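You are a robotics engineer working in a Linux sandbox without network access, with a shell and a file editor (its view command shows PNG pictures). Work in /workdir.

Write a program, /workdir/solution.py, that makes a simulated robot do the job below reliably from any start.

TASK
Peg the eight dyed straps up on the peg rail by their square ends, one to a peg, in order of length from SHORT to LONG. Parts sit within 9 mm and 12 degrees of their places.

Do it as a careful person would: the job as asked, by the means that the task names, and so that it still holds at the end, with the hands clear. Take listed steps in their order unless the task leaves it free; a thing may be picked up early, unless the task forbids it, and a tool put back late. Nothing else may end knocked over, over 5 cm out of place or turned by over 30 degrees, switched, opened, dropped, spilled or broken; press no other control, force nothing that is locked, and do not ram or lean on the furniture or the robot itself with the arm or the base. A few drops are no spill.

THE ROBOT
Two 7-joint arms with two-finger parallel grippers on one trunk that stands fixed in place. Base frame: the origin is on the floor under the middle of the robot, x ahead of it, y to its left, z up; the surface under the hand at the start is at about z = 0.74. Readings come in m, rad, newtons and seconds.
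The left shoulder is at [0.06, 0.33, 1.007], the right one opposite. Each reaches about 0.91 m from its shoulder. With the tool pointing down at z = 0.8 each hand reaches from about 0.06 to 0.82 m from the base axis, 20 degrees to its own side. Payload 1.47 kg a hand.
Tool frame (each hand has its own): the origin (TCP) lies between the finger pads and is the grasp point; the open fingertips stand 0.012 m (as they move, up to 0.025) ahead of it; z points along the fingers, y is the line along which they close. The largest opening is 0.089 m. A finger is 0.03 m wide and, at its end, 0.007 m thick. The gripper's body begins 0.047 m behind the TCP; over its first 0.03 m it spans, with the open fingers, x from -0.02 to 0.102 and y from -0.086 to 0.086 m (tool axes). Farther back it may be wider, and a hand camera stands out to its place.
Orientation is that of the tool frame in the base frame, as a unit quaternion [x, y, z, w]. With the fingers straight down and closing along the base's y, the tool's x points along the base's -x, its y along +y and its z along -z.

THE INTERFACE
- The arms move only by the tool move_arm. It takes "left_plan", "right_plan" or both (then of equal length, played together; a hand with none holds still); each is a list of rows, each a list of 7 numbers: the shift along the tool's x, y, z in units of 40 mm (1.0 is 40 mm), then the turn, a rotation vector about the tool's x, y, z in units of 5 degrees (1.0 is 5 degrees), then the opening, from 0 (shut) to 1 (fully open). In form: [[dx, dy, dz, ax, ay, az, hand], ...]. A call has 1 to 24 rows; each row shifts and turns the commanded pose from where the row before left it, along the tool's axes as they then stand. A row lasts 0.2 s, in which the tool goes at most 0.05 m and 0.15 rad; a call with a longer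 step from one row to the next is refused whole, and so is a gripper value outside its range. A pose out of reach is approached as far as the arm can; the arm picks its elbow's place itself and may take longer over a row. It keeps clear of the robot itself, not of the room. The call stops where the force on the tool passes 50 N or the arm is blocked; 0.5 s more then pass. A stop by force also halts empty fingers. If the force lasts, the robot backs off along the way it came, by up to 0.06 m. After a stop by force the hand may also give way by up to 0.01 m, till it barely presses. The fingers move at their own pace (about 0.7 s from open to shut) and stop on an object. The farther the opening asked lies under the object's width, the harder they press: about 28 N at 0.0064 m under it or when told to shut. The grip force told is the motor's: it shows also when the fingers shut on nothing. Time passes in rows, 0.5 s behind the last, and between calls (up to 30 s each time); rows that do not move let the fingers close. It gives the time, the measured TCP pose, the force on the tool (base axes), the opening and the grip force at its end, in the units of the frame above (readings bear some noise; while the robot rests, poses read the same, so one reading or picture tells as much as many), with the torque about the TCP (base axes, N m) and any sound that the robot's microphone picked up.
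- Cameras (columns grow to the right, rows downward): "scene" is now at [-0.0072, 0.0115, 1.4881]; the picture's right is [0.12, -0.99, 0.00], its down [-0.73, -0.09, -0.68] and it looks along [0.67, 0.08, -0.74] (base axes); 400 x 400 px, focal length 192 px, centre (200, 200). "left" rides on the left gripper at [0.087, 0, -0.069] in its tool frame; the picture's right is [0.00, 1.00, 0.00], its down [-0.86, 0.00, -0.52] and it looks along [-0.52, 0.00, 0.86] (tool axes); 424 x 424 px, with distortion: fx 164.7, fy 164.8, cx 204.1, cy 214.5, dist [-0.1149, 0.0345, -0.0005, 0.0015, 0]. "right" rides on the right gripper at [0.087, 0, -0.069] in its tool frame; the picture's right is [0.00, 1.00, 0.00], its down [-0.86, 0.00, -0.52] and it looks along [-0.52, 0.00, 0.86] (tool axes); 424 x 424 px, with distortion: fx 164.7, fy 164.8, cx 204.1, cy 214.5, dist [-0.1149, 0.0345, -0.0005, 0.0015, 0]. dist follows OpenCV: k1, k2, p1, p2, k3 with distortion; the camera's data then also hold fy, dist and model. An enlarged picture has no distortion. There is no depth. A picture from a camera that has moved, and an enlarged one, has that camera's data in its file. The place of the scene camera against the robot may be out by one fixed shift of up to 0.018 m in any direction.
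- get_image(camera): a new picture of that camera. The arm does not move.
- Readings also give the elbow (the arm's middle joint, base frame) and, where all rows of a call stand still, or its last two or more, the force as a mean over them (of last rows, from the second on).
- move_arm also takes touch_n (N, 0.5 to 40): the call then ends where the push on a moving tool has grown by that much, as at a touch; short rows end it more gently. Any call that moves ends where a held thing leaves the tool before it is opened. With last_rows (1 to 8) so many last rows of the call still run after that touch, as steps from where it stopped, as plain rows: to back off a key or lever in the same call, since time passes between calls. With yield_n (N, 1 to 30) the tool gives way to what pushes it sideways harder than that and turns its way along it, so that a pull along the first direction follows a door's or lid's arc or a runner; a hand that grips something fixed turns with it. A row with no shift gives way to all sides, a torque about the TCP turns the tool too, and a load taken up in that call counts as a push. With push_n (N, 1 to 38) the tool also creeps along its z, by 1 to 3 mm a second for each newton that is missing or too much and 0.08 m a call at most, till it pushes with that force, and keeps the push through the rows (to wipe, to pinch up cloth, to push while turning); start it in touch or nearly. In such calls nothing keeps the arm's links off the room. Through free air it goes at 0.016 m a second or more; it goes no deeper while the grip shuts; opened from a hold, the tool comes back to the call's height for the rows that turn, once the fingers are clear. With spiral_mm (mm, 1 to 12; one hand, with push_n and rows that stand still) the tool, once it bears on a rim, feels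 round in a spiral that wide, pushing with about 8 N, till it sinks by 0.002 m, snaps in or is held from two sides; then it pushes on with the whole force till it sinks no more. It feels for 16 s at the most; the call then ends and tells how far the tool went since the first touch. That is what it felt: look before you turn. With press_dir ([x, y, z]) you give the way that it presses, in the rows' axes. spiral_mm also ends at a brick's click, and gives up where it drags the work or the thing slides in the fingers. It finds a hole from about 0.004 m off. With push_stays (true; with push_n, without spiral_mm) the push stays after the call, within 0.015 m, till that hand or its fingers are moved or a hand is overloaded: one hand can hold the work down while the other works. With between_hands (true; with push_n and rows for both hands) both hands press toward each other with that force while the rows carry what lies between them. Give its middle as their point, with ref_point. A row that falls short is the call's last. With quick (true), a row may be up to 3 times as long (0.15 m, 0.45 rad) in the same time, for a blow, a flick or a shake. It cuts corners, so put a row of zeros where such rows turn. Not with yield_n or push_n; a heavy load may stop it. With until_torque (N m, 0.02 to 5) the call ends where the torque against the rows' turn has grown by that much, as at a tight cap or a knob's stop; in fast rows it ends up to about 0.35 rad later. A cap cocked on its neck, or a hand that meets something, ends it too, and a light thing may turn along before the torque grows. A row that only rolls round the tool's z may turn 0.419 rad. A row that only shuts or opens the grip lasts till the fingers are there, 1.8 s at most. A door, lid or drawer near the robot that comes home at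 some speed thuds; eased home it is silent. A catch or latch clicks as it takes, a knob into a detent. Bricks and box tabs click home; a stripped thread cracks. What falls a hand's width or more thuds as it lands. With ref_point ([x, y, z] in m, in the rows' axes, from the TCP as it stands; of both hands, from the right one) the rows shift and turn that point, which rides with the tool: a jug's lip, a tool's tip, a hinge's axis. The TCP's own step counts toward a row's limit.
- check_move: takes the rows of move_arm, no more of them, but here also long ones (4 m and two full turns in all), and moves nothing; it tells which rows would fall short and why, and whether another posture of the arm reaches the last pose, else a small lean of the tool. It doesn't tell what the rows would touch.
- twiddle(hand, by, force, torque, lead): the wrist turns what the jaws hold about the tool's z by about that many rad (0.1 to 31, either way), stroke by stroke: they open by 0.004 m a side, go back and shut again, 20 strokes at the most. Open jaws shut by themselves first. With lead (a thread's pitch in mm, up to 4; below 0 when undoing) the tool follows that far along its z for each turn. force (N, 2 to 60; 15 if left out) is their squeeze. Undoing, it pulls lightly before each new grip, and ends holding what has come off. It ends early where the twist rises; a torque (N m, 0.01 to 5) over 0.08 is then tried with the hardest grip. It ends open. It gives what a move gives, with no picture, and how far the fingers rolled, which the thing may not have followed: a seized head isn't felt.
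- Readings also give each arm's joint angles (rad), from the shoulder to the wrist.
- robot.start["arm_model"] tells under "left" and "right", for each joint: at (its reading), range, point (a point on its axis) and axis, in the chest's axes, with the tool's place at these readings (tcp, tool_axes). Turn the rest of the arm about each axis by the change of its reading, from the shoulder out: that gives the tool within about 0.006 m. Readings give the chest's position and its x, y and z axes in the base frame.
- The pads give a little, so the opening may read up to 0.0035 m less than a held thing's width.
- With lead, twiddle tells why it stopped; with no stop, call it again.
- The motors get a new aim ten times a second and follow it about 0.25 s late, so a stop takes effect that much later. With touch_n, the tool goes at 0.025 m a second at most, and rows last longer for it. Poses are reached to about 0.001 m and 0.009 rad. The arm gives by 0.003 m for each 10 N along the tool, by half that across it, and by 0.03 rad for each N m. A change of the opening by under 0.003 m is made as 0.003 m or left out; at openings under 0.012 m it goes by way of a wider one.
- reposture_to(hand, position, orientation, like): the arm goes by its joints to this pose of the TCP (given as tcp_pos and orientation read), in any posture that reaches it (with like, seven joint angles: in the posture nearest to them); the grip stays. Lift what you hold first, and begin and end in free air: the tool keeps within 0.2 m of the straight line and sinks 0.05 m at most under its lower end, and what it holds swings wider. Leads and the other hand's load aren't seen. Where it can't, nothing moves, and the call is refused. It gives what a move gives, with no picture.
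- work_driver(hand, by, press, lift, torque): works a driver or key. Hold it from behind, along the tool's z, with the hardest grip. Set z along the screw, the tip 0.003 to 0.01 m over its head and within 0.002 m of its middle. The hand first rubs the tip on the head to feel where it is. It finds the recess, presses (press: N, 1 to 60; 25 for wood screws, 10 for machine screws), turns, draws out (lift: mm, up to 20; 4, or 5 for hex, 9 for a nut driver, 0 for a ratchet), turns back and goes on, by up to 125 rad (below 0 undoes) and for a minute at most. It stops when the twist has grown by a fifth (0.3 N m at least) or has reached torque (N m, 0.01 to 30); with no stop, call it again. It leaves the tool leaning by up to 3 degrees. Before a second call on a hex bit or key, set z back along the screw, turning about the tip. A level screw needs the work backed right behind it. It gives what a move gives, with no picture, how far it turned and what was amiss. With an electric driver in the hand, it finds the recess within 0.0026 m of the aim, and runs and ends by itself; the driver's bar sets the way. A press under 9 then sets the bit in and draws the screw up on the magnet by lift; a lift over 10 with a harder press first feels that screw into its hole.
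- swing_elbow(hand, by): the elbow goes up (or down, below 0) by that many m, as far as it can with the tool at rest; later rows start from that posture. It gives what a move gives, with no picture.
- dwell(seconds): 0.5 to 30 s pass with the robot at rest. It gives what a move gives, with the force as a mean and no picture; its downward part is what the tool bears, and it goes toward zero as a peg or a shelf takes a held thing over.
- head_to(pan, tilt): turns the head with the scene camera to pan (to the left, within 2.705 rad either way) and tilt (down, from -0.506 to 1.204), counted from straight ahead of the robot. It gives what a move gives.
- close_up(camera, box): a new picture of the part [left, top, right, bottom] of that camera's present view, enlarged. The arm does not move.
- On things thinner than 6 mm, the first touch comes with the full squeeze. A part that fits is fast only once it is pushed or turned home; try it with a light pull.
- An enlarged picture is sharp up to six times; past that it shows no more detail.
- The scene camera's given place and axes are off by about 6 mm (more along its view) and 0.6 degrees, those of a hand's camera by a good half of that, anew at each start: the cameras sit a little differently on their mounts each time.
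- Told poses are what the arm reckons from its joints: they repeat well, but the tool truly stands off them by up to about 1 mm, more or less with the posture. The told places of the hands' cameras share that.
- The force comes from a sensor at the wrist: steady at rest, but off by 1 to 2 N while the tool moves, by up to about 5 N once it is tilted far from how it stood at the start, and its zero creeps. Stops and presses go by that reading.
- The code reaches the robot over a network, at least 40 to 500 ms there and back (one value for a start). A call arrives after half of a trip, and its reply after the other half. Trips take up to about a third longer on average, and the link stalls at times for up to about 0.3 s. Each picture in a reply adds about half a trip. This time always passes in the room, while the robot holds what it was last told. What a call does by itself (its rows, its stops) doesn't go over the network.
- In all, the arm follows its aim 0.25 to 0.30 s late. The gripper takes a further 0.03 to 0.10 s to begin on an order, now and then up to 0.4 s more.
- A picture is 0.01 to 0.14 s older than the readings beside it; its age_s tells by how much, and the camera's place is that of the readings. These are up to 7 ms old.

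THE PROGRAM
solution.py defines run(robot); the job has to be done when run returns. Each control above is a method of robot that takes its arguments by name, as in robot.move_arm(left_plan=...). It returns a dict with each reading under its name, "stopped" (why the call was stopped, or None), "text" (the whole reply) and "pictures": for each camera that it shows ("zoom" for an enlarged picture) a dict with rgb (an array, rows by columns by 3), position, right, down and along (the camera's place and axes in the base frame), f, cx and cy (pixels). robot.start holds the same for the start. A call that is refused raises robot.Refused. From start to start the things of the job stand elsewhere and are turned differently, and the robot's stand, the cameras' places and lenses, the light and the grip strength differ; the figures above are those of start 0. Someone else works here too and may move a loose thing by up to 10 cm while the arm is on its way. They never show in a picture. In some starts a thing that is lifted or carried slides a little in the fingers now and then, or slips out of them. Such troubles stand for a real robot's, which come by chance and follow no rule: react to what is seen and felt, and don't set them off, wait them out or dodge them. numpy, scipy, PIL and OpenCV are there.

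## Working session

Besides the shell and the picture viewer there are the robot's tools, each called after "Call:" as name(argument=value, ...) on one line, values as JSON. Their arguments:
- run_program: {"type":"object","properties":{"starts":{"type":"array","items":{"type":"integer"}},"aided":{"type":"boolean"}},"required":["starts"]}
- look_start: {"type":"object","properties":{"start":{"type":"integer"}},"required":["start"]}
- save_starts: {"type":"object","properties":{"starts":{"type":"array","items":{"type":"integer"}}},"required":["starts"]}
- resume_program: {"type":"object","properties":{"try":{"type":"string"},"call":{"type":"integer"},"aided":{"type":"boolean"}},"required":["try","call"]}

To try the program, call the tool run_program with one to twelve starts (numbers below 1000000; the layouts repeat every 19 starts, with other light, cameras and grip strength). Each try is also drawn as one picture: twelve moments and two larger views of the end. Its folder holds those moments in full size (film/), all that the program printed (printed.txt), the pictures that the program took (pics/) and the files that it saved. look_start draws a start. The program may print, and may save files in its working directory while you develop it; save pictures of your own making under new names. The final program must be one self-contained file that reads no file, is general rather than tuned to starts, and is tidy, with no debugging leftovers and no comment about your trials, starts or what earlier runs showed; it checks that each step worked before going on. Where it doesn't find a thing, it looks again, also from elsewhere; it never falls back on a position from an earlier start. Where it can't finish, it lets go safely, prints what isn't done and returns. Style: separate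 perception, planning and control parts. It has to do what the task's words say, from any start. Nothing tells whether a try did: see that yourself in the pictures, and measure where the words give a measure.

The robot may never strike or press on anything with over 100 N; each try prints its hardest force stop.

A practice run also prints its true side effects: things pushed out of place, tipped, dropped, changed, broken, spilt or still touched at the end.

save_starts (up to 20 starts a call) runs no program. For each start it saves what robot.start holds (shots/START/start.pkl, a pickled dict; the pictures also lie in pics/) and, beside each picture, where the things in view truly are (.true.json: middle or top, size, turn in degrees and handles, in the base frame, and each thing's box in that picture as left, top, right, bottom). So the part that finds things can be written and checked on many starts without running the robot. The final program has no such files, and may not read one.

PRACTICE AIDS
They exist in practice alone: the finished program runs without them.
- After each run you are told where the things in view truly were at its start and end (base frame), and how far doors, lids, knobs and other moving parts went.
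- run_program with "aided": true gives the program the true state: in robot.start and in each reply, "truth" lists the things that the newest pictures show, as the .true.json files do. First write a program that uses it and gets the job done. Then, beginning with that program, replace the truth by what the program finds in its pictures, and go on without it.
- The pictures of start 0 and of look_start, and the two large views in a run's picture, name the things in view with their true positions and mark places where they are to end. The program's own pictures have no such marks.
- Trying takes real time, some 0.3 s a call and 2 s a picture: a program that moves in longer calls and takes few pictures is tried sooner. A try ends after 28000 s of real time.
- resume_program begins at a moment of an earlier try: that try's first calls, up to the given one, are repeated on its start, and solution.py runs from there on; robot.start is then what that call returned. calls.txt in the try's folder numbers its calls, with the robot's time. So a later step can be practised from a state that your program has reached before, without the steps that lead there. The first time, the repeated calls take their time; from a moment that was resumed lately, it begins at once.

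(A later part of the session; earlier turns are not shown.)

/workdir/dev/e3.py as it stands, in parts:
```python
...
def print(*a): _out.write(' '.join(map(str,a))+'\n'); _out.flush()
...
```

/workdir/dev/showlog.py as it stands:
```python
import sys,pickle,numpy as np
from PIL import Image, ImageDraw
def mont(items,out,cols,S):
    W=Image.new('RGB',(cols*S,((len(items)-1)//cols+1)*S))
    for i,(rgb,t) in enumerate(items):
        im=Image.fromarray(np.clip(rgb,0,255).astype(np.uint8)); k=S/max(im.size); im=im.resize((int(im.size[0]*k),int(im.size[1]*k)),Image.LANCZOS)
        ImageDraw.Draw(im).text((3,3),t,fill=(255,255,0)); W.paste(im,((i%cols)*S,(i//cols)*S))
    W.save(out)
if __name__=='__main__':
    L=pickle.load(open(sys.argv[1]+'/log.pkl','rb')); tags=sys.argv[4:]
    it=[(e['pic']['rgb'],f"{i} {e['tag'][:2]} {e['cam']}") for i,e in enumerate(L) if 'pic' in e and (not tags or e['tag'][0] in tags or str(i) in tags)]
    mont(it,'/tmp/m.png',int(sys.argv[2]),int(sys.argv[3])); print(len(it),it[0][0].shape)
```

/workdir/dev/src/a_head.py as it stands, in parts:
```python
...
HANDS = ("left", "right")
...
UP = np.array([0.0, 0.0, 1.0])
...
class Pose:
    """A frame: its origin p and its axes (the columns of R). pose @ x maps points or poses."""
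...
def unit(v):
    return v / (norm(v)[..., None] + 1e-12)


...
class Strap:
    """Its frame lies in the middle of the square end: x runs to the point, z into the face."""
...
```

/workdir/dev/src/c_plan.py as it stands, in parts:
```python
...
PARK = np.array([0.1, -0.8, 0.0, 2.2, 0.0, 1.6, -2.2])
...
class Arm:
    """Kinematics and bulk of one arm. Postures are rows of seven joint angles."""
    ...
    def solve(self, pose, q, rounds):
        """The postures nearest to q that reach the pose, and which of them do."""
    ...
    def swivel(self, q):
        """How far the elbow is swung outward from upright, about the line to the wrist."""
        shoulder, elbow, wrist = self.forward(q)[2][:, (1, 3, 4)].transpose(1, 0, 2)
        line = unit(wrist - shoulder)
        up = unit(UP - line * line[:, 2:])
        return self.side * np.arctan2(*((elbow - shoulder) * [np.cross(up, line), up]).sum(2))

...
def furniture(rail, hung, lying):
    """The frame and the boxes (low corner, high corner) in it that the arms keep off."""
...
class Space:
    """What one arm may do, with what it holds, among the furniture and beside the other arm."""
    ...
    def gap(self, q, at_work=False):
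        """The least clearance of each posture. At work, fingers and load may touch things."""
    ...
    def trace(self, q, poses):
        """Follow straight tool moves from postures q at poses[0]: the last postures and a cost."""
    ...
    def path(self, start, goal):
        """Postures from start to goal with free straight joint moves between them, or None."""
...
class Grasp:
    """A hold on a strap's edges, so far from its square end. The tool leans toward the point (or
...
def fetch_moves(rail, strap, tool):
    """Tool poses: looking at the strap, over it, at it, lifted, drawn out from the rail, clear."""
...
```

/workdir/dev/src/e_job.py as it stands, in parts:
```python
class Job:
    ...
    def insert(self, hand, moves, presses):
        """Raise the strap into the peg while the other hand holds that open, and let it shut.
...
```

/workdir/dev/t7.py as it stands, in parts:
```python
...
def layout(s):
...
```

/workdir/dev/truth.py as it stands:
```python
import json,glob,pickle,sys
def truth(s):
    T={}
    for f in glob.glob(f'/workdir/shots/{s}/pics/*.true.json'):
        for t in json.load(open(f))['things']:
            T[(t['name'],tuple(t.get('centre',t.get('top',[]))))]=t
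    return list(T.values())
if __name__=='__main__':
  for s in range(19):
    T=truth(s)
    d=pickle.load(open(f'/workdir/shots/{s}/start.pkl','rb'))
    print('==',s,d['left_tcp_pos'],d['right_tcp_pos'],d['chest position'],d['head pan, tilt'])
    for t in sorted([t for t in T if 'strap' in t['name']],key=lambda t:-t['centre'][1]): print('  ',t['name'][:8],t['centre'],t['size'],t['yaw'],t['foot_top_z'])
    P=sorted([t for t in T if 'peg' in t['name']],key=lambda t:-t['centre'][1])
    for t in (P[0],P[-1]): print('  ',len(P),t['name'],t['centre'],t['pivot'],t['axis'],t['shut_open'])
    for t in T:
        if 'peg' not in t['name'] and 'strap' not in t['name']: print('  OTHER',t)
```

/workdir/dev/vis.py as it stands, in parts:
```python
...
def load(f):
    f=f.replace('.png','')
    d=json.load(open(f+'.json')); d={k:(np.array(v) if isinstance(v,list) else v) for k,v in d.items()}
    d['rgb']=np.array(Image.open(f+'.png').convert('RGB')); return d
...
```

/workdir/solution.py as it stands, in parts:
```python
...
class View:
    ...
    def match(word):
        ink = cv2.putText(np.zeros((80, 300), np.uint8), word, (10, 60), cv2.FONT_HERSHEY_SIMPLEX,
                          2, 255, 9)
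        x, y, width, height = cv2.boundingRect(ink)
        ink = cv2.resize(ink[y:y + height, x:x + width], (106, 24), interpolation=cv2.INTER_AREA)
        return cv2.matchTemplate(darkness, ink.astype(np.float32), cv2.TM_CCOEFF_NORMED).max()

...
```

```bash
cd /workdir && cat > dev/tv.py <<'E'
import sys,re,glob
d=glob.glob('/workdir/runs/'+sys.argv[1])[0]; pegs=sys.argv[2:]; on=False; out=''
for i,l in enumerate(open(d+'/trace.txt')):
    l=l.rstrip()
    if l.startswith('===== approach'):
        on=not pegs or l.split()[-1] in pegs
        if on: out+=f'\n[{i+1}] P{l.split()[-1]}'
    elif not on: continue
    elif l.startswith('> find_lying'):
        r=[]
        for m in re.finditer(r'S\((\[.*?\]) d(\[.*?\]) L([\d.]+)\)',l):
            import math; p=eval(m[1]); dd=eval(m[2]); L=float(m[3]); r.append('(%.0f,%.0f,%.0f th%.0f%s L%.0f)'%(*[a+b*L/2 for a,b in zip(p,dd)],math.degrees(math.atan2(-dd[1],-dd[0])),' s%.2f'%dd[2] if dd[2] else '',L))
        out+=f' #{pic}'+(r[0] if r[0]!=last else '')+'>'+(r[1] if len(r)>1 else 'None'); last=r[-1]
    elif l.startswith('pic'): pic=l.split()[1]
    elif l.startswith('> approach'): out+=' {'+l.split('-> ')[1].replace('rev=False','').replace('rev=True','R').replace('peg=False','').replace('peg=True','P').strip()+'}'
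    elif re.match('SETBACK (bring|drag|approach)',l): out+=' !'+l[8:52]
    elif re.match('> (bring|drag)',l): out+=' '+l.split()[1]+' OK'
    if l.startswith('===== approach'): last=None
print(out)
E
python3 dev/tv.py '033*6668'; python3 dev/tv.py '033*2859' | head -40
```

```text
[39] P0 #8(359,-125,760 th-6 L110)>(359,-125,760 th-5 L110) {right 0.047 0  P} !bring fault
[95] P0 #14(572,248,742 th117 L110)>None #15>(571,239,746 th106 s0.20 L117) #16>(568,240,749 th104 s0.24 L117) {left 0.020 0 R} !bring no room for the left arm
[139] P0 {None} drag OK
[171] P0 #23(488,221,742 th41 L110)>(476,217,760 th41 L108) #24>(480,218,755 th41 s0.02 L113) {right 0.046 8  P} !bring no room for the fingers beside the str
[213] P0 #28(488,221,742 th41 L110)>(476,217,760 th41 L108) #29>(480,218,755 th41 s0.03 L113) {right 0.046 8  P} !bring no room for the fingers beside the str
[255] P0 {None} drag OK
[286] P0 #36(491,208,742 th33 L110)>(483,205,755 th33 s0.01 L112) #37>(480,204,760 th33 L108) {right 0.048 8  P} !bring no room for the fingers beside the str
[325] P0 #41(491,208,742 th33 L110)>(484,205,754 th33 s0.04 L114) #42>(483,205,755 th33 s0.03 L114) {right 0.049 8  P} !bring no room for the fingers beside the str
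[364] P1 #46(379,82,760 th-6 L124)>(379,82,760 th-5 L125) {right 0.054 0  P} bring OK
[410] P2 #51(350,-229,760 th-6 L141)>(349,-229,760 th-5 L139) {right 0.062 0  P} !bring fault
[472] P2 {None} drag OK
[504] P2 {None} drag OK
[536] P2 {None} drag OK
[568] P2 {None} drag OK
[600] P2 {None} drag OK
[632] P2 {None} drag OK
[664] P2 {None} drag OK
[696] P3 #78(369,-22,760 th-6 L155)>(368,-21,760 th-5 L154) {left 0.069 0  P} bring OK
[741] P4 #83(383,133,760 th-6 L169)>(384,134,760 th-5 L170) {left 0.076 0  P} !bring the strap is not seen in the hand
[786] P4 #88(459,-74,760 th169 L169)>(456,-70,753 th169 s-0.13 L169) #89>(456,-70,753 th169 s-0.14 L168) {left 0.076 0  P} !bring no room for the left arm
[834] P4 #93(459,-74,760 th169 L169)>(455,-72,752 th169 s-0.13 L169) #94>(456,-70,753 th169 s-0.14 L169) {left 0.077 0  P} !bring no room for the left arm
[889] P4 #98(459,-74,760 th169 L169)>(457,-73,754 th169 s-0.15 L166) #99>(456,-70,753 th169 s-0.14 L168) {left 0.075 0  P} bring OK
[957] P5 #104(354,-177,760 th-6 L185)>(354,-176,760 th-6 L184) {left 0.085 0  P} !bring fault
[1027] P5 {None} drag OK
[1074] P5 {None} drag OK
[1110] P5 {None} drag OK
[1143] P5 {None} drag OK
[1176] P5 {None} drag OK
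[1220] P5 {None} drag OK
[1256] P5 {None} drag OK
[1289] P6 #149(347,35,760 th-9 L199)>(346,36,760 th-8 L199) {left 0.092 0  P} !bring no room for the fingers beside the str
[1328] P6 #153(347,35,760 th-9 L199)>(346,36,760 th-8 L199) {left 0.092 0  P} !bring no room for the fingers beside the str
[1367] P6 #157(347,35,760 th-9 L199)>(346,36,760 th-8 L199) {left 0.092 8  P} !bring no room for the fingers beside the str
[1418] P6 #167(347,35,760 th-9 L199)>(346,36,760 th-8 L199) {left 0.092 8  P} !bring no room for the fingers beside the str
[1458] P7 #171(350,-62,760 th-34 L215)>(350,-61,760 th-34 L214) {left 0.100 0  P} !bring no room for the fingers beside the str
[1501] P7 #175(350,-62,760 th-34 L215)>(350,-61,760 th-34 L213) {left 0.100 0  P} !bring no room for the fingers beside the str
[1544] P7 #179(350,-62,760 th-34 L215)>(350,-61,760 th-34 L214) {left 0.100 8  P} bring OK
[1589] P0 {None} drag OK
[1626] P0 #187(482,173,742 th5 L110)>(484,175,742 th5 L110) {right 0.047 0  P} !bring no room for the fingers beside the str
[1665] P0 #191(482,173,742 th5 L110)>(484,175,742 th5 L110) {right 0.047 0  P} !bring no room for the fingers beside the str
[1704] P0 {None} drag OK
[1748] P0 #204(483,138,742 th8 L110)>(485,139,742 th8 L110) {right 0.047 0  P} bring OK
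[1793] P2 {None} drag OK
[1831] P2 {None} drag OK
[1873] P2 {None} drag OK
[1915] P2 {None} drag OK
[1948] P2 {None} drag OK
[1981] P2 {None} drag OK
[2014] P2 {None} drag OK
[2047] P2 {None} drag OK
[2080] P5 {None} drag OK
[2113] P5 {None} drag OK
[2146] P5 {None} drag OK
[2179] P5 {None} drag OK
[2212] P5 {None} drag OK
[2245] P5 {None} drag OK
[2278] P5 {None} drag OK
[2311] P5 {None} drag OK
[2344] P6 #269(346,26,760 th-9 L199)>(345,27,760 th-9 L199) {left 0.092 15  P} !bring no room for the left arm
[2402] P6 #274(347,25,760 th-10 L199)>(346,26,760 th-9 L199) {left 0.092 15  P} !bring no room for the left arm
[2460] P6 #279(347,24,760 th-10 L199)>(347,24,760 th-9 L199) {right 0.092 0  P} !bring no room for the fingers beside the str
[2509] P6 #289(347,24,760 th-10 L199)>(347,24,760 th-9 L200) {right 0.092 0  P} !bring no room for the fingers beside the str
[2548] P6 #293(347,24,760 th-10 L199)>(346,24,760 th-9 L198) {right 0.092 8  P} !bring no room for the right arm
[2608] P6 #298(345,24,760 th-10 L199)>(345,24,760 th-9 L199) {right 0.092 8  P} !bring no room for the right arm
[2668] P6 #303(345,24,760 th-9 L199)>(345,24,760 th-9 L199) {right 0.092 15  P} !bring the right arm was stopped: stopped (ri
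[2719] P6 {None} drag OK
[2751] P6 #311(509,-110,742 th-4 L199)>(511,-109,742 th-4 L200) {right 0.169 0} !bring the strap slipped from the fingers
[2791] P6 #315(373,30,760 th-6 L199)>(372,31,760 th-6 L199) {left 0.092 0  P} bring OK

[53] P0 #14(522,-31,760 th5 L110)>(522,-28,760 th4 L109) {right 0.047 0  P} !bring fault
[111] P0 #20(659,374,742 th118 L110)>None #21>None !approach the strap no longer lies where it w
[157] P0 {None} drag OK
[203] P0 #40(668,374,742 th114 L110)>None #41>None !approach the strap no longer lies where it w
[249] P0 #51(668,374,742 th114 L110)>None #52>None !approach the strap no longer lies where it w
[281] P0 {None} drag OK
[313] P0 #59(611,340,742 th41 L110)>None #60>(600,333,760 th41 L108) #61>(600,333,760 th41 L108) {left 0.046 0  P} !bring no room for the fingers beside the str
[354] P0 #65(611,340,742 th41 L110)>None #66>(600,333,760 th41 L107) #67>None #68>(600,334,760 th41 L108) {left 0.046 0  P} !bring no room for the fingers beside the str
[413] P1 #78(504,177,760 th4 L124)>(506,179,760 th4 L124) {right 0.054 0  P} bring OK
[457] P2 #83(531,-134,760 th5 L140)>(530,-132,760 th4 L139) {right 0.062 0  P} !bring fault
[516] P2 {None} drag OK
[547] P2 {None} drag OK
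[578] P2 {None} drag OK
[609] P2 {None} drag OK
[640] P2 {None} drag OK
[671] P2 {None} drag OK
[702] P2 {None} drag OK
[733] P3 #110(474,77,760 th-8 L154)>(475,80,760 th-8 L154) {right 0.069 0  P} bring OK
[782] P4 #115(497,228,760 th3 L168)>(499,230,760 th2 L169) {right 0.076 0  P} !bring no room for the right arm
[814] P4 #119(497,228,760 th3 L168)>(499,230,760 th2 L169) {right 0.076 0  P} !bring no room for the right arm
[843] P4 #123(497,228,760 th3 L168)>(499,229,760 th3 L169) {left 0.076 0  P} bring OK
[891] P5 #128(513,-84,760 th3 L185)>(513,-82,760 th3 L184) {left 0.085 0  P} !bring fault
[963] P5 #134(454,-88,760 th4 L185)>(453,-85,760 th4 L184) {left 0.085 0  P} !bring no room for the left arm
[1025] P5 #139(453,-88,760 th4 L185)>(453,-85,760 th4 L184) {left 0.085 8  P} !bring no room for the left arm
[1087] P5 #144(453,-88,760 th4 L185)>(453,-85,760 th4 L184) {left 0.085 8  P} !bring no room for the left arm
[1148] P6 #149(470,121,760 th-8 L198)>(471,123,760 th-9 L199) {right 0.091 0  P} bring OK
[1192] P7 #154(456,12,760 th-15 L215)>(455,15,760 th-15 L213) {left 0.099 0  P} !bring no room for the left arm
[1259] P7 #159(455,12,760 th-15 L215)>(456,15,760 th-15 L214) {left 0.099 0  P} !bring no room for the left arm
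[1316] P7 #164(455,13,760 th-15 L215)>(455,15,760 th-15 L213) {left 0.099 8  P} !bring no room for the left arm
[1373] P7 #169(456,13,760 th-15 L215)>(455,16,760 th-15 L213) {left 0.099 8  P} !bring no room for the left arm
[1430] P0 {None} drag OK
[1467] P0 #177(606,285,742 th-0 L110)>None #178>None !approach the strap no longer lies where it w
[1502] P0 #182(606,285,742 th-0 L110)>None #183>None !approach the strap no longer lies where it w
[1537] P0 {None} drag OK
[1571] P0 #190(606,285,742 th-0 L110)>None #191>None !approach the strap no longer lies where it w
[1606] P0 #195(606,285,742 th-0 L110)>None #196>None !approach the strap no longer lies where it w
[1641] P0 {None} drag OK
[1675] P0 #203(606,285,742 th-0 L110)>None #204>None !approach the strap no longer lies where it w
[1710] P2 {None} !drag the strap lies out of reach
```

```bash
cd /workdir && python3 - <<'E'
import sys; sys.path.insert(0,'/workdir/dev')
import pickle
from showlog import mont
A=pickle.load(open('/workdir/runs/033_start6668/log.pkl','rb')); B=pickle.load(open('/workdir/runs/033_start2859/log.pkl','rb'))
mont([(L[i]['pic']['rgb'],f'{n} {i} {L[i]["tag"][0]}') for L,n,ii in((A,6668,(15,23,24,56,59,62,88,149,187)),(B,2859,(21,60,177,178,88,91,109))) for i in ii],'/tmp/m.png',4,330)
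E
sed -n 455,500p runs/033_start6668/trace.txt | cut -c1-150; sed -n 505,545p runs/033_start2859/trace.txt | cut -c1-150
```

```text
t474.7 repo r [0.3843, -0.1704, 1.0872] F [0.1, 0.0, -0.2] w 0.0 dq 0.01 
t476.4 repo r [0.3193, -0.3036, 1.1501] F [0.0, 0.0, 0.0] w 0.0 dq 0.04 
pic 54 survey scene
> hangs S([579.4, 159.9, 1012.4] d[0.0, 0.0, -1.0] L110.2) -> False
> hangs S([579.5, 99.9, 1012.4] d[0.0, 0.0, -1.0] L124.2) -> True
> hangs S([579.7, 39.9, 1012.4] d[0.0, 0.0, -1.0] L140.6) -> False
pic 55 scan_table scene
pic 56 scan_table scene
> scan_table scene -> 
     S([446.4, -186.1, 759.5] d[-0.995, 0.096, 0.0] L185.4)
     S([472.9, 20.3, 759.5] d[-0.995, 0.097, 0.0] L199.1)
     S([446.2, -29.3, 759.5] d[-0.995, 0.097, 0.0] L154.8)
     S([470.9, -83.9, 759.5] d[-0.995, 0.096, 0.0] L215.2)
     S([537.4, 237.5, 741.5] d[-0.839, -0.543, 0.0] L111.7)
     S([467.6, 124.8, 759.5] d[-0.995, 0.1, 0.0] L168.8)
     S([595.7, 182.8, 741.5] d[-0.103, -0.995, 0.0] L141.1)
> survey -> None
===== approach _ 2
> approach 2 -> None
===== drag _ 2
t489.5 move l [0.3195, 0.3042, 1.1499] F [-0.4, 0.1, 0.2] w 0.012  
t491.2 repo l [0.4612, 0.2532, 1.0273] F [0.0, -1.0, -0.7] w 0.012 dq 0.02 
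t492.8 repo l [0.4609, 0.0532, 0.8376] F [0.4, -0.8, -0.2] w 0.012 dq 0.02 
t495.1 move l [0.5671, 0.0529, 0.7928] F [-0.2, -0.6, -0.1] w 0.012  
t497.3 move l [0.5677, 0.052, 0.7791] F [-0.3, -0.4, 0.3] w 0.012  stopped in row 8 (left hand): the force on the tool changed by as much as was asked
t498.2 move l [0.5675, 0.0528, 0.7788] F [-0.2, -0.9, 1.7] w 0.012  
t503.1 move l [0.4642, 0.0317, 0.7777] F [-0.5, 1.0, 0.7] w 0.012  
t504.2 move l [0.4646, 0.0317, 0.7929] F [-0.8, 1.3, 0.5] w 0.012  
t505.7 move l [0.4599, 0.0315, 0.8378] F [-0.9, 1.6, 0.4] w 0.012  
> drag 2 -> None
===== survey _
t507.6 repo l [0.4955, 0.157, 1.0028] F [-0.5, 0.0, 0.1] w 0.012 dq 0.01 
t509.4 repo l [0.3637, 0.2144, 1.0425] F [-0.5, 0.2, 0.7] w 0.012 dq 0.03 
t511.0 repo l [0.3194, 0.3042, 1.1496] F [-0.3, 0.4, -0.2] w 0.012 dq 0.04 
pic 57 survey scene
> hangs S([579.4, 159.9, 1012.4] d[0.0, 0.0, -1.0] L110.2) -> False
> hangs S([579.5, 99.9, 1012.4] d[0.0, 0.0, -1.0] L124.2) -> True
> hangs S([579.7, 39.9, 1012.4] d[0.0, 0.0, -1.0] L140.6) -> False
pic 58 scan_table scene
pic 59 scan_table scene
> scan_table scene -> 
     S([452.3, 19.2, 759.5] d[-0.988, 0.153, 0.0] L199.2)
     S([446.4, -186.1, 759.5] d[-0.995, 0.097, 0.0] L185.4)
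     S([446.2, -29.3, 759.5] d[-0.995, 0.097, 0.0] L154.8)
     S([470.9, -83.9, 759.5] d[-0.995, 0.096, 0.0] L215.2)
     S([577.2, 183.6, 741.5] d[-0.073, -0.997, 0.0] L139.4)
pic 87 scan_table scene
pic 88 scan_table scene
> scan_table scene -> 
     S([618.5, -74.9, 759.5] d[-0.997, -0.083, 0.0] L185.4)
     S([607.6, 133.1, 759.5] d[-0.997, -0.08, 0.0] L198.6)
     S([652.2, 375.7, 741.5] d[-0.754, -0.656, 0.0] L111.7)
     S([624.1, 30.0, 759.5] d[-0.997, -0.082, 0.0] L214.8)
     S([590.1, 79.5, 759.5] d[-0.997, -0.081, 0.0] L154.2)
     S([584.0, 235.3, 759.5] d[-0.997, -0.078, 0.0] L168.8)
     S([761.8, -8.0, 741.5] d[-0.548, 0.836, 0.0] L139.7)
> survey -> None
===== approach _ 2
> approach 2 -> None
===== drag _ 2
t630.7 move l [0.3197, 0.304, 1.1496] F [0.7, -0.1, -0.2] w 0.0121  
t632.7 repo l [0.563, 0.3163, 1.0423] F [0.4, -0.4, 0.0] w 0.0121 dq 0.02 
t634.6 repo l [0.561, 0.1017, 0.839] F [0.7, -0.4, -0.3] w 0.0121 dq 0.04 
t637.2 move l [0.6799, 0.1017, 0.7935] F [0.5, -0.3, -0.1] w 0.0121  
t640.1 move l [0.6805, 0.1025, 0.7713] F [0.3, -0.5, 0.5] w 0.0121  stopped in row 10 (left hand): the force on the tool changed by as much as was ask
t641.1 move l [0.6805, 0.1026, 0.771] F [0.4, -0.3, 1.7] w 0.0121  
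t647.1 move l [0.5644, 0.0432, 0.7704] F [1.3, 0.3, 0.1] w 0.0121  
t648.5 move l [0.5643, 0.0427, 0.7937] F [0.5, -0.4, -0.1] w 0.0121  
t650.1 move l [0.5599, 0.0432, 0.8387] F [0.5, -0.4, -0.4] w 0.0121  
> drag 2 -> None
===== survey _
t652.5 repo l [0.5045, 0.252, 1.0499] F [0.5, -0.2, -0.3] w 0.0121 dq 0.02 
t654.3 repo l [0.3193, 0.3032, 1.1496] F [0.4, -0.6, -0.3] w 0.0121 dq 0.04 
pic 89 survey scene
> hangs S([679.2, 259.7, 1012.1] d[0.0, 0.0, -1.0] L110.0) -> False
> hangs S([679.3, 199.7, 1012.1] d[0.0, 0.0, -1.0] L124.2) -> True
> hangs S([679.4, 139.7, 1012.1] d[0.0, 0.0, -1.0] L140.1) -> False
pic 90 scan_table scene
pic 91 scan_table scene
> scan_table scene -> 
     S([552.0, 67.3, 759.5] d[-0.991, 0.134, 0.0] L154.5)
     S([606.9, -79.2, 759.5] d[-0.999, -0.052, 0.0] L185.5)
     S([652.2, 375.7, 741.5] d[-0.754, -0.657, 0.0] L111.6)
     S([602.5, 129.1, 759.5] d[-0.999, -0.05, 0.0] L198.7)
     S([614.7, 10.8, 759.5] d[-0.999, 0.054, 0.0] L215.2)
     S([762.1, -8.9, 741.5] d[-0.544, 0.839, 0.0] L140.0)
     S([581.6, 231.8, 759.5] d[-0.999, -0.046, 0.0] L168.6)
```

View /tmp/m.png

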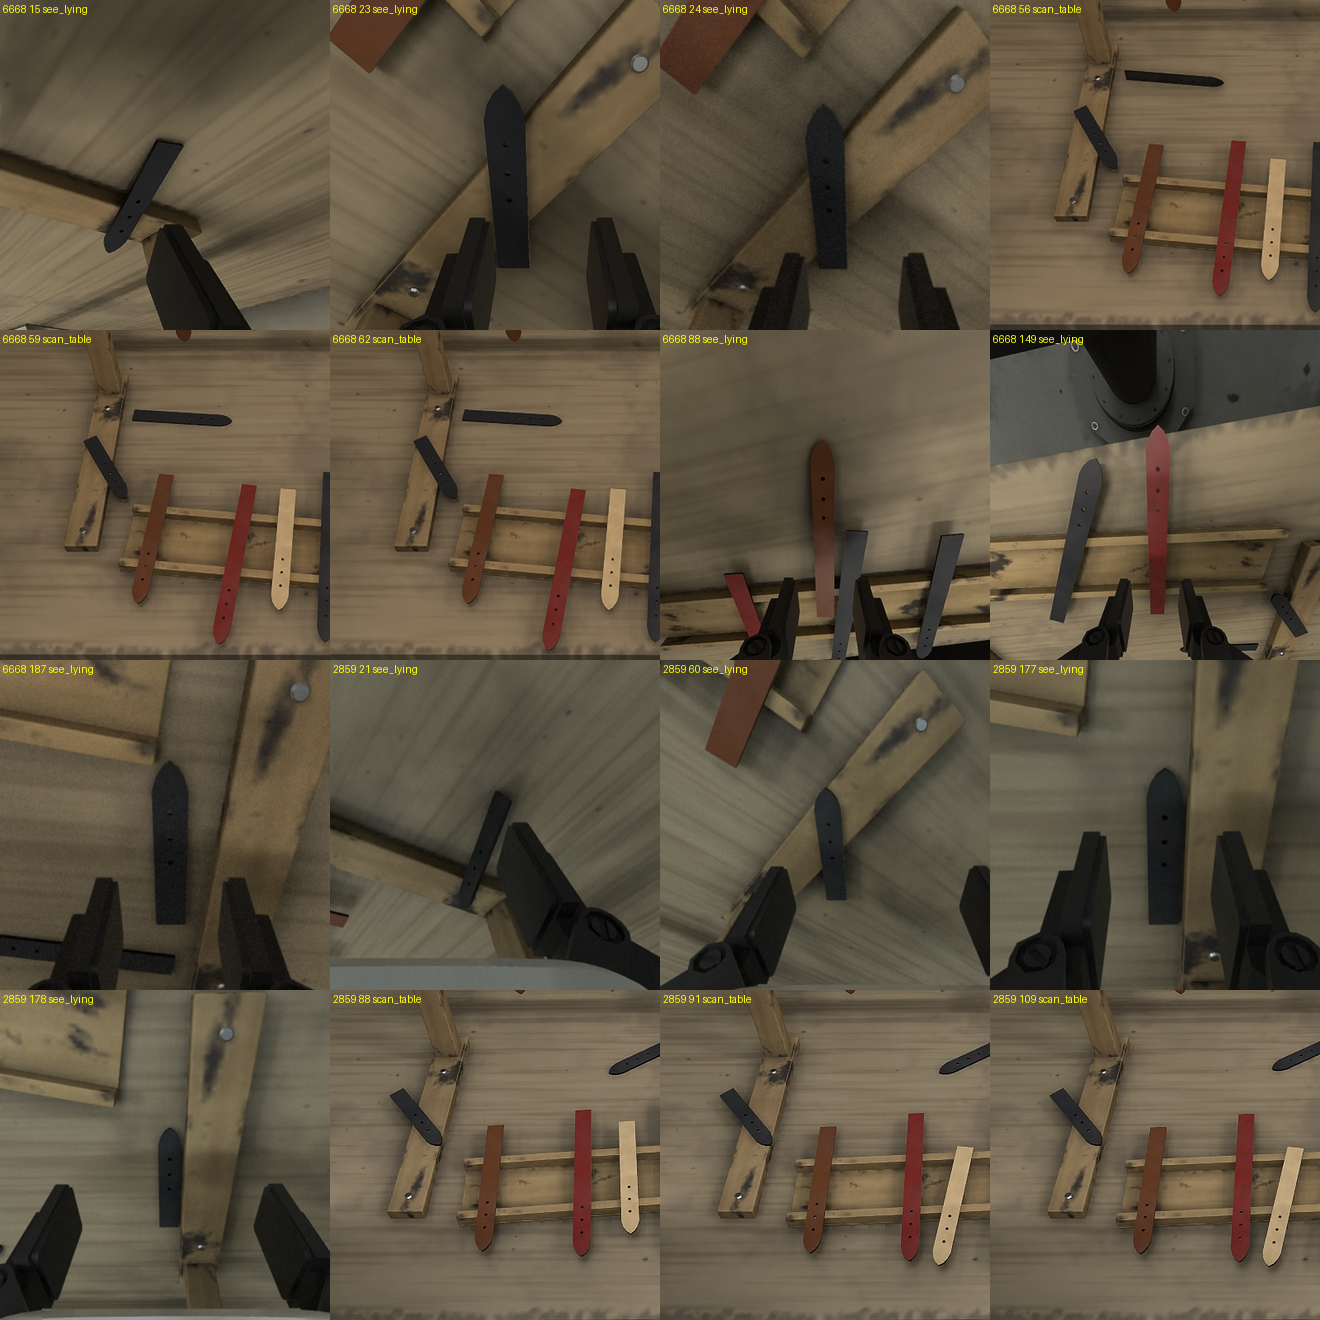

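```bash
cd /workdir && sed -n 782,795p runs/033_start2859/trace.txt | cut -c1-170; echo; sed -n 963,995p runs/033_start2859/trace.txt | cut -c1-200; echo; sed -n 795,812p runs/033_start6668/trace.txt | cut -c1-200;  sed -n 2755,2775p runs/033_start6668/trace.txt | cut -c1-200
```

```text
===== approach _ 4
t926.0 repo l [0.5285, 0.072, 1.1925] F [-0.3, 0.0, -0.4] w 0.0 dq 0.01 
t927.8 repo l [0.4262, 0.133, 1.1775] F [-0.3, -0.2, -0.3] w 0.0 dq 0.01 
t929.5 repo l [0.3191, 0.3042, 1.1498] F [-0.4, 0.0, -0.9] w 0.0 dq 0.01 
t930.5 move r [0.6064, 0.0788, 0.9764] F [-0.3, 0.0, -0.1] w 0.0355  
t932.2 repo r [0.5877, 0.1703, 0.9495] F [0.1, 0.3, 0.8] w 0.0355 dq 0.01 
t934.0 repo r [0.5259, 0.2209, 0.8635] F [0.1, -0.2, -0.1] w 0.0355 dq 0.07 
t935.3 repo r [0.5048, 0.2277, 0.8421] F [-0.4, -0.1, -0.3] w 0.0355 dq 0.04 
pic 115 see_lying right
> find_lying S([581.0, 231.5, 759.5] d[-0.999, -0.045, 0.0] L168.5) -> S([583.9, 233.4, 759.5] d[-0.999, -0.041, 0.0] L169.4)
> approach 4 -> right 0.076 0 rev=False peg=True
SETBACK bring no room for the right arm
===== survey _
t938.5 repo r [0.495, 0.1221, 1.0505] F [-0.2, -0.3, -0.2] w 0.0355 dq 0.03 

===== approach _ 5
t1111.2 move l [0.3191, 0.3044, 1.1497] F [0.2, 0.6, -0.6] w 0.0359  
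t1113.2 repo l [0.4771, 0.1562, 1.0209] F [-0.1, 0.7, -0.4] w 0.0359 dq 0.04 
t1115.0 repo l [0.4614, -0.0885, 0.8418] F [-0.4, 0.5, -0.6] w 0.0359 dq 0.01 
pic 134 see_lying left
> find_lying S([546.2, -82.2, 759.5] d[-0.998, -0.063, 0.0] L185.3) -> S([544.4, -79.5, 759.5] d[-0.998, -0.064, 0.0] L183.8)
> approach 5 -> left 0.085 0 rev=False peg=True
t1117.3 move l [0.459, -0.0847, 0.7975] F [-0.3, 0.8, -0.4] w 0.0359  
t1119.1 move l [0.46, -0.0855, 0.7828] F [0.1, 1.0, 0.2] w 0.0359  stopped in row 2 (left hand): the force on the tool changed by as much as was asked; the commanded pose now lies on the row's line, a
t1120.1 move l [0.4599, -0.0856, 0.7828] F [0.2, 0.8, -0.3] w 0.0359  
t1121.1 move l [0.4594, -0.0846, 0.7975] F [0.2, 0.9, -0.7] w 0.0359  
t1122.3 move l [0.4776, -0.0836, 0.7974] F [-0.3, 0.6, -0.7] w 0.0359  
t1124.2 move l [0.4778, -0.0839, 0.7827] F [0.1, 0.9, -0.1] w 0.0359  stopped in row 2 (left hand): the force on the tool changed by as much as was asked; the commanded pose now lies on the row's line
t1125.2 move l [0.4777, -0.084, 0.7827] F [0.2, 0.7, -0.5] w 0.0359  
t1126.2 move l [0.4774, -0.0836, 0.7977] F [0.0, 0.8, -0.9] w 0.0359  
t1127.6 move l [0.4415, -0.0857, 0.7978] F [-0.1, 0.7, -1.0] w 0.0359  
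t1129.5 move l [0.4425, -0.0862, 0.7827] F [0.0, 1.8, 0.8] w 0.0355  stopped in row 2 (left hand): the force on the tool changed by as much as was asked; the commanded pose now lies on the row's line,
t1130.5 move l [0.4421, -0.0857, 0.7826] F [0.1, 0.8, -0.5] w 0.0359  
t1131.6 move l [0.442, -0.0854, 0.7974] F [-0.1, 0.8, -0.7] w 0.0359  
t1133.0 move l [0.4237, -0.0871, 0.7973] F [-0.2, 0.7, -1.0] w 0.0359  
t1134.8 move l [0.424, -0.0867, 0.7718] F [-0.1, 0.9, -0.7] w 0.0359  
t1136.2 move l [0.4242, -0.0866, 0.7721] F [-0.1, 1.0, -0.5] w 0.0187  
t1137.5 move l [0.424, -0.0866, 0.7971] F [-0.1, 0.6, -1.0] w 0.0187  
t1138.5 move l [0.4239, -0.0869, 0.7969] F [-0.1, 0.7, -1.1] w 0.0187  
t1140.3 move l [0.4238, -0.087, 0.8566] F [0.1, 0.5, -1.2] w 0.0187  
t1142.2 repo l [0.5218, -0.0127, 0.8513] F [-0.2, 0.4, -0.7] w 0.0187 dq 0.01 
t1144.2 repo l [0.5831, -0.04, 0.9232] F [0.1, 0.2, -0.6] w 0.0187 dq 0.05 
t1145.4 repo l [0.6172, -0.0402, 0.9374] F [0.0, 0.0, -0.1] w 0.0187 dq 0.00 
pic 135 see_held left
> find_held [0.6172, -0.0402, 0.9374] S([630.0, -40.1, 1057.8] d[-0.002, -0.0, -1.0] L183.8) -> S([630.0, -40.1, 1057.8] d[-0.002, -0.0, -1.0] L183.8)
t1148.7 repo l [0.5916, -0.008, 0.9042] F [-0.1, 0.1, -0.4] w 0.0187 dq 0.00 
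t1150.5 repo l [0.5308, 0.0008, 0.8503] F [0.1, 0.3, -0.5] w 0.0187 dq 0.01 
t1152.3 repo l [0.4443, -0.0725, 0.8589] F [0.2, 0.9, -0.7] w 0.0187 dq 0.02 

t821.1 repo l [0.4501, -0.0697, 0.8378] F [0.0, -0.4, 0.3] w 0.0359 dq 0.01 
pic 89 see_lying left
> find_lying S([373.8, -54.3, 764.2] d[0.974, -0.187, -0.129] L168.6) -> S([374.8, -54.8, 764.9] d[0.972, -0.187, -0.143] L167.7)
> approach 4 -> left 0.076 0 rev=False peg=True
t822.9 move l [0.4511, -0.0695, 0.7921] F [-0.5, -0.3, 0.5] w 0.0359  
t824.6 move l [0.4511, -0.069, 0.7756] F [0.5, 0.1, 1.3] w 0.0359  stopped in row 2 (left hand): the force on the tool changed by as much as was asked; the commanded pose now lies on the row's line, a
t825.5 move l [0.451, -0.0691, 0.7757] F [0.6, 0.1, 0.7] w 0.0359  
t826.6 move l [0.4507, -0.0695, 0.792] F [-0.1, -0.4, 0.1] w 0.0359  
t827.8 move l [0.4335, -0.0663, 0.7943] F [-0.1, -0.4, 0.2] w 0.0359  
t829.4 move l [0.4344, -0.0662, 0.7803] F [0.5, -0.1, 1.1] w 0.0359  stopped in row 2 (left hand): the force on the tool changed by as much as was asked; the commanded pose now lies on the row's line,
t830.3 move l [0.4343, -0.0662, 0.7804] F [0.4, -0.3, 0.7] w 0.0359  
t831.2 move l [0.4335, -0.0661, 0.7947] F [0.0, -0.3, 0.0] w 0.0359  
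t832.5 move l [0.4682, -0.0724, 0.7892] F [-0.1, -0.3, 0.2] w 0.0359  
t834.4 move l [0.4691, -0.0731, 0.7703] F [0.3, 0.0, 0.9] w 0.0359  stopped in row 2 (left hand): the force on the tool changed by as much as was asked; the commanded pose now lies on the row's line, 
t835.3 move l [0.469, -0.0732, 0.7704] F [0.4, -0.1, 0.5] w 0.0359  
t836.4 move l [0.4684, -0.073, 0.7891] F [-0.3, -0.2, -0.1] w 0.0359  
SETBACK bring no room for the left arm
===== survey _
pic 311 see_lying right
> find_lying S([608.8, -117.3, 741.5] d[-0.997, 0.076, 0.0] L199.2) -> S([610.3, -116.4, 741.5] d[-0.997, 0.073, 0.0] L199.8)
> approach 6 -> right 0.169 0 rev=False peg=False
t2731.6 move r [0.4413, -0.1043, 0.7895] F [1.0, 0.0, 1.1] w 0.0359  
t2733.2 move r [0.4417, -0.1041, 0.764] F [0.9, -0.2, 1.0] w 0.0359  
t2734.6 move r [0.4419, -0.104, 0.7649] F [0.3, -0.5, 4.3] w 0.0187  
t2735.8 move r [0.4417, -0.1042, 0.7891] F [0.9, -0.3, 0.7] w 0.0187  
t2737.7 move r [0.3526, -0.1044, 0.7891] F [1.1, -0.3, 0.8] w 0.0187  
t2739.3 move r [0.3524, -0.1046, 0.8489] F [0.6, 0.0, 0.6] w 0.0187  
t2741.4 repo r [0.3061, 0.0353, 0.8674] F [0.6, 0.1, 0.6] w 0.0187 dq 0.05 
t2743.7 move r [0.3048, 0.0371, 0.808] F [0.7, -0.2, 0.7] w 0.0187  
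===== put_down _ right _
t2744.6 move r [0.3048, 0.037, 0.808] F [0.8, -0.2, 0.9] w 0.0187  
t2746.3 move r [0.3054, 0.0367, 0.7833] F [0.5, -0.1, 1.4] w 0.0  stopped in row 2 (right hand): the held thing left the tool; the commanded pose is now the measured one
SETBACK put_down the strap slipped from the fingers
SETBACK bring the strap slipped from the fingers
===== survey _
t2749.1 move r [0.305, 0.0365, 0.8037] F [0.8, -0.2, 0.7] w 0.0  
t2750.7 repo r [0.4114, -0.1392, 0.9983] F [0.8, 0.1, 0.9] w 0.0 dq 0.02 
t2752.2 repo r [0.3197, -0.3041, 1.1499] F [0.6, -0.1, 0.7] w 0.0 dq 0.04 
pic 312 survey scene
```

```bash
cd /workdir/dev && cat > t11.py <<'E'
from t7 import *
np.set_printoptions(precision=3,suppress=True,linewidth=170)
s=9; st=pickle.load(open(f'/workdir/shots/{s}/start.pkl','rb')); arms={h:Arm(st,h) for h in HANDS}
rail,S=layout(s); L=pickle.load(open('/workdir/runs/033_start2859/log.pkl','rb')); q=np.array(L[115]['reading']['right_joint angles'])
ob=furniture(rail,{1:0.125,3:0.155},S); sp=Space(arms,'right',PARK,ob); a=arms['right']
d=unit(np.array([-0.999,-0.041,0])); strap=Strap(Pose([0.5839,0.2334,0.7595],np.column_stack([d,np.cross(d,UP),-UP])),0.169)
M=fetch_moves(rail,strap,Grasp(0.076,0).on(strap)); q=q[None]; print(q,a.low,a.high)
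for p in M:
    q,ok=a.solve(p,q,10); print(q,ok,sp.gap(q,True),a.swivel(q))
E
python3 t11.py
```

```text
[[ 0.588  1.349  1.265  0.609 -1.199  1.583 -2.025]] [-3.054 -2.025 -3.054 -0.052 -3.054 -1.658 -3.054] [3.054 2.059 3.054 3.159 3.054 3.107 3.054]
[[ 0.67   1.374  1.251  0.462 -1.199  1.609 -2.075]] [ True] [0.082] [1.222]
[[ 0.592  1.419  1.253  0.604 -1.223  1.52  -2.02 ]] [ True] [0.047] [1.225]
[[ 0.581  1.452  1.243  0.626 -1.235  1.48  -2.011]] [ True] [0.022] [1.225]
[[ 0.592  1.419  1.253  0.604 -1.223  1.52  -2.02 ]] [ True] [0.047] [1.225]
[[ 0.592  1.419  1.253  0.604 -1.223  1.52  -2.02 ]] [ True] [0.047] [1.225]
[[ 0.754  1.361  1.132  0.323 -1.091  1.636 -2.136]] [False] [-0.158] [-2.035]
```

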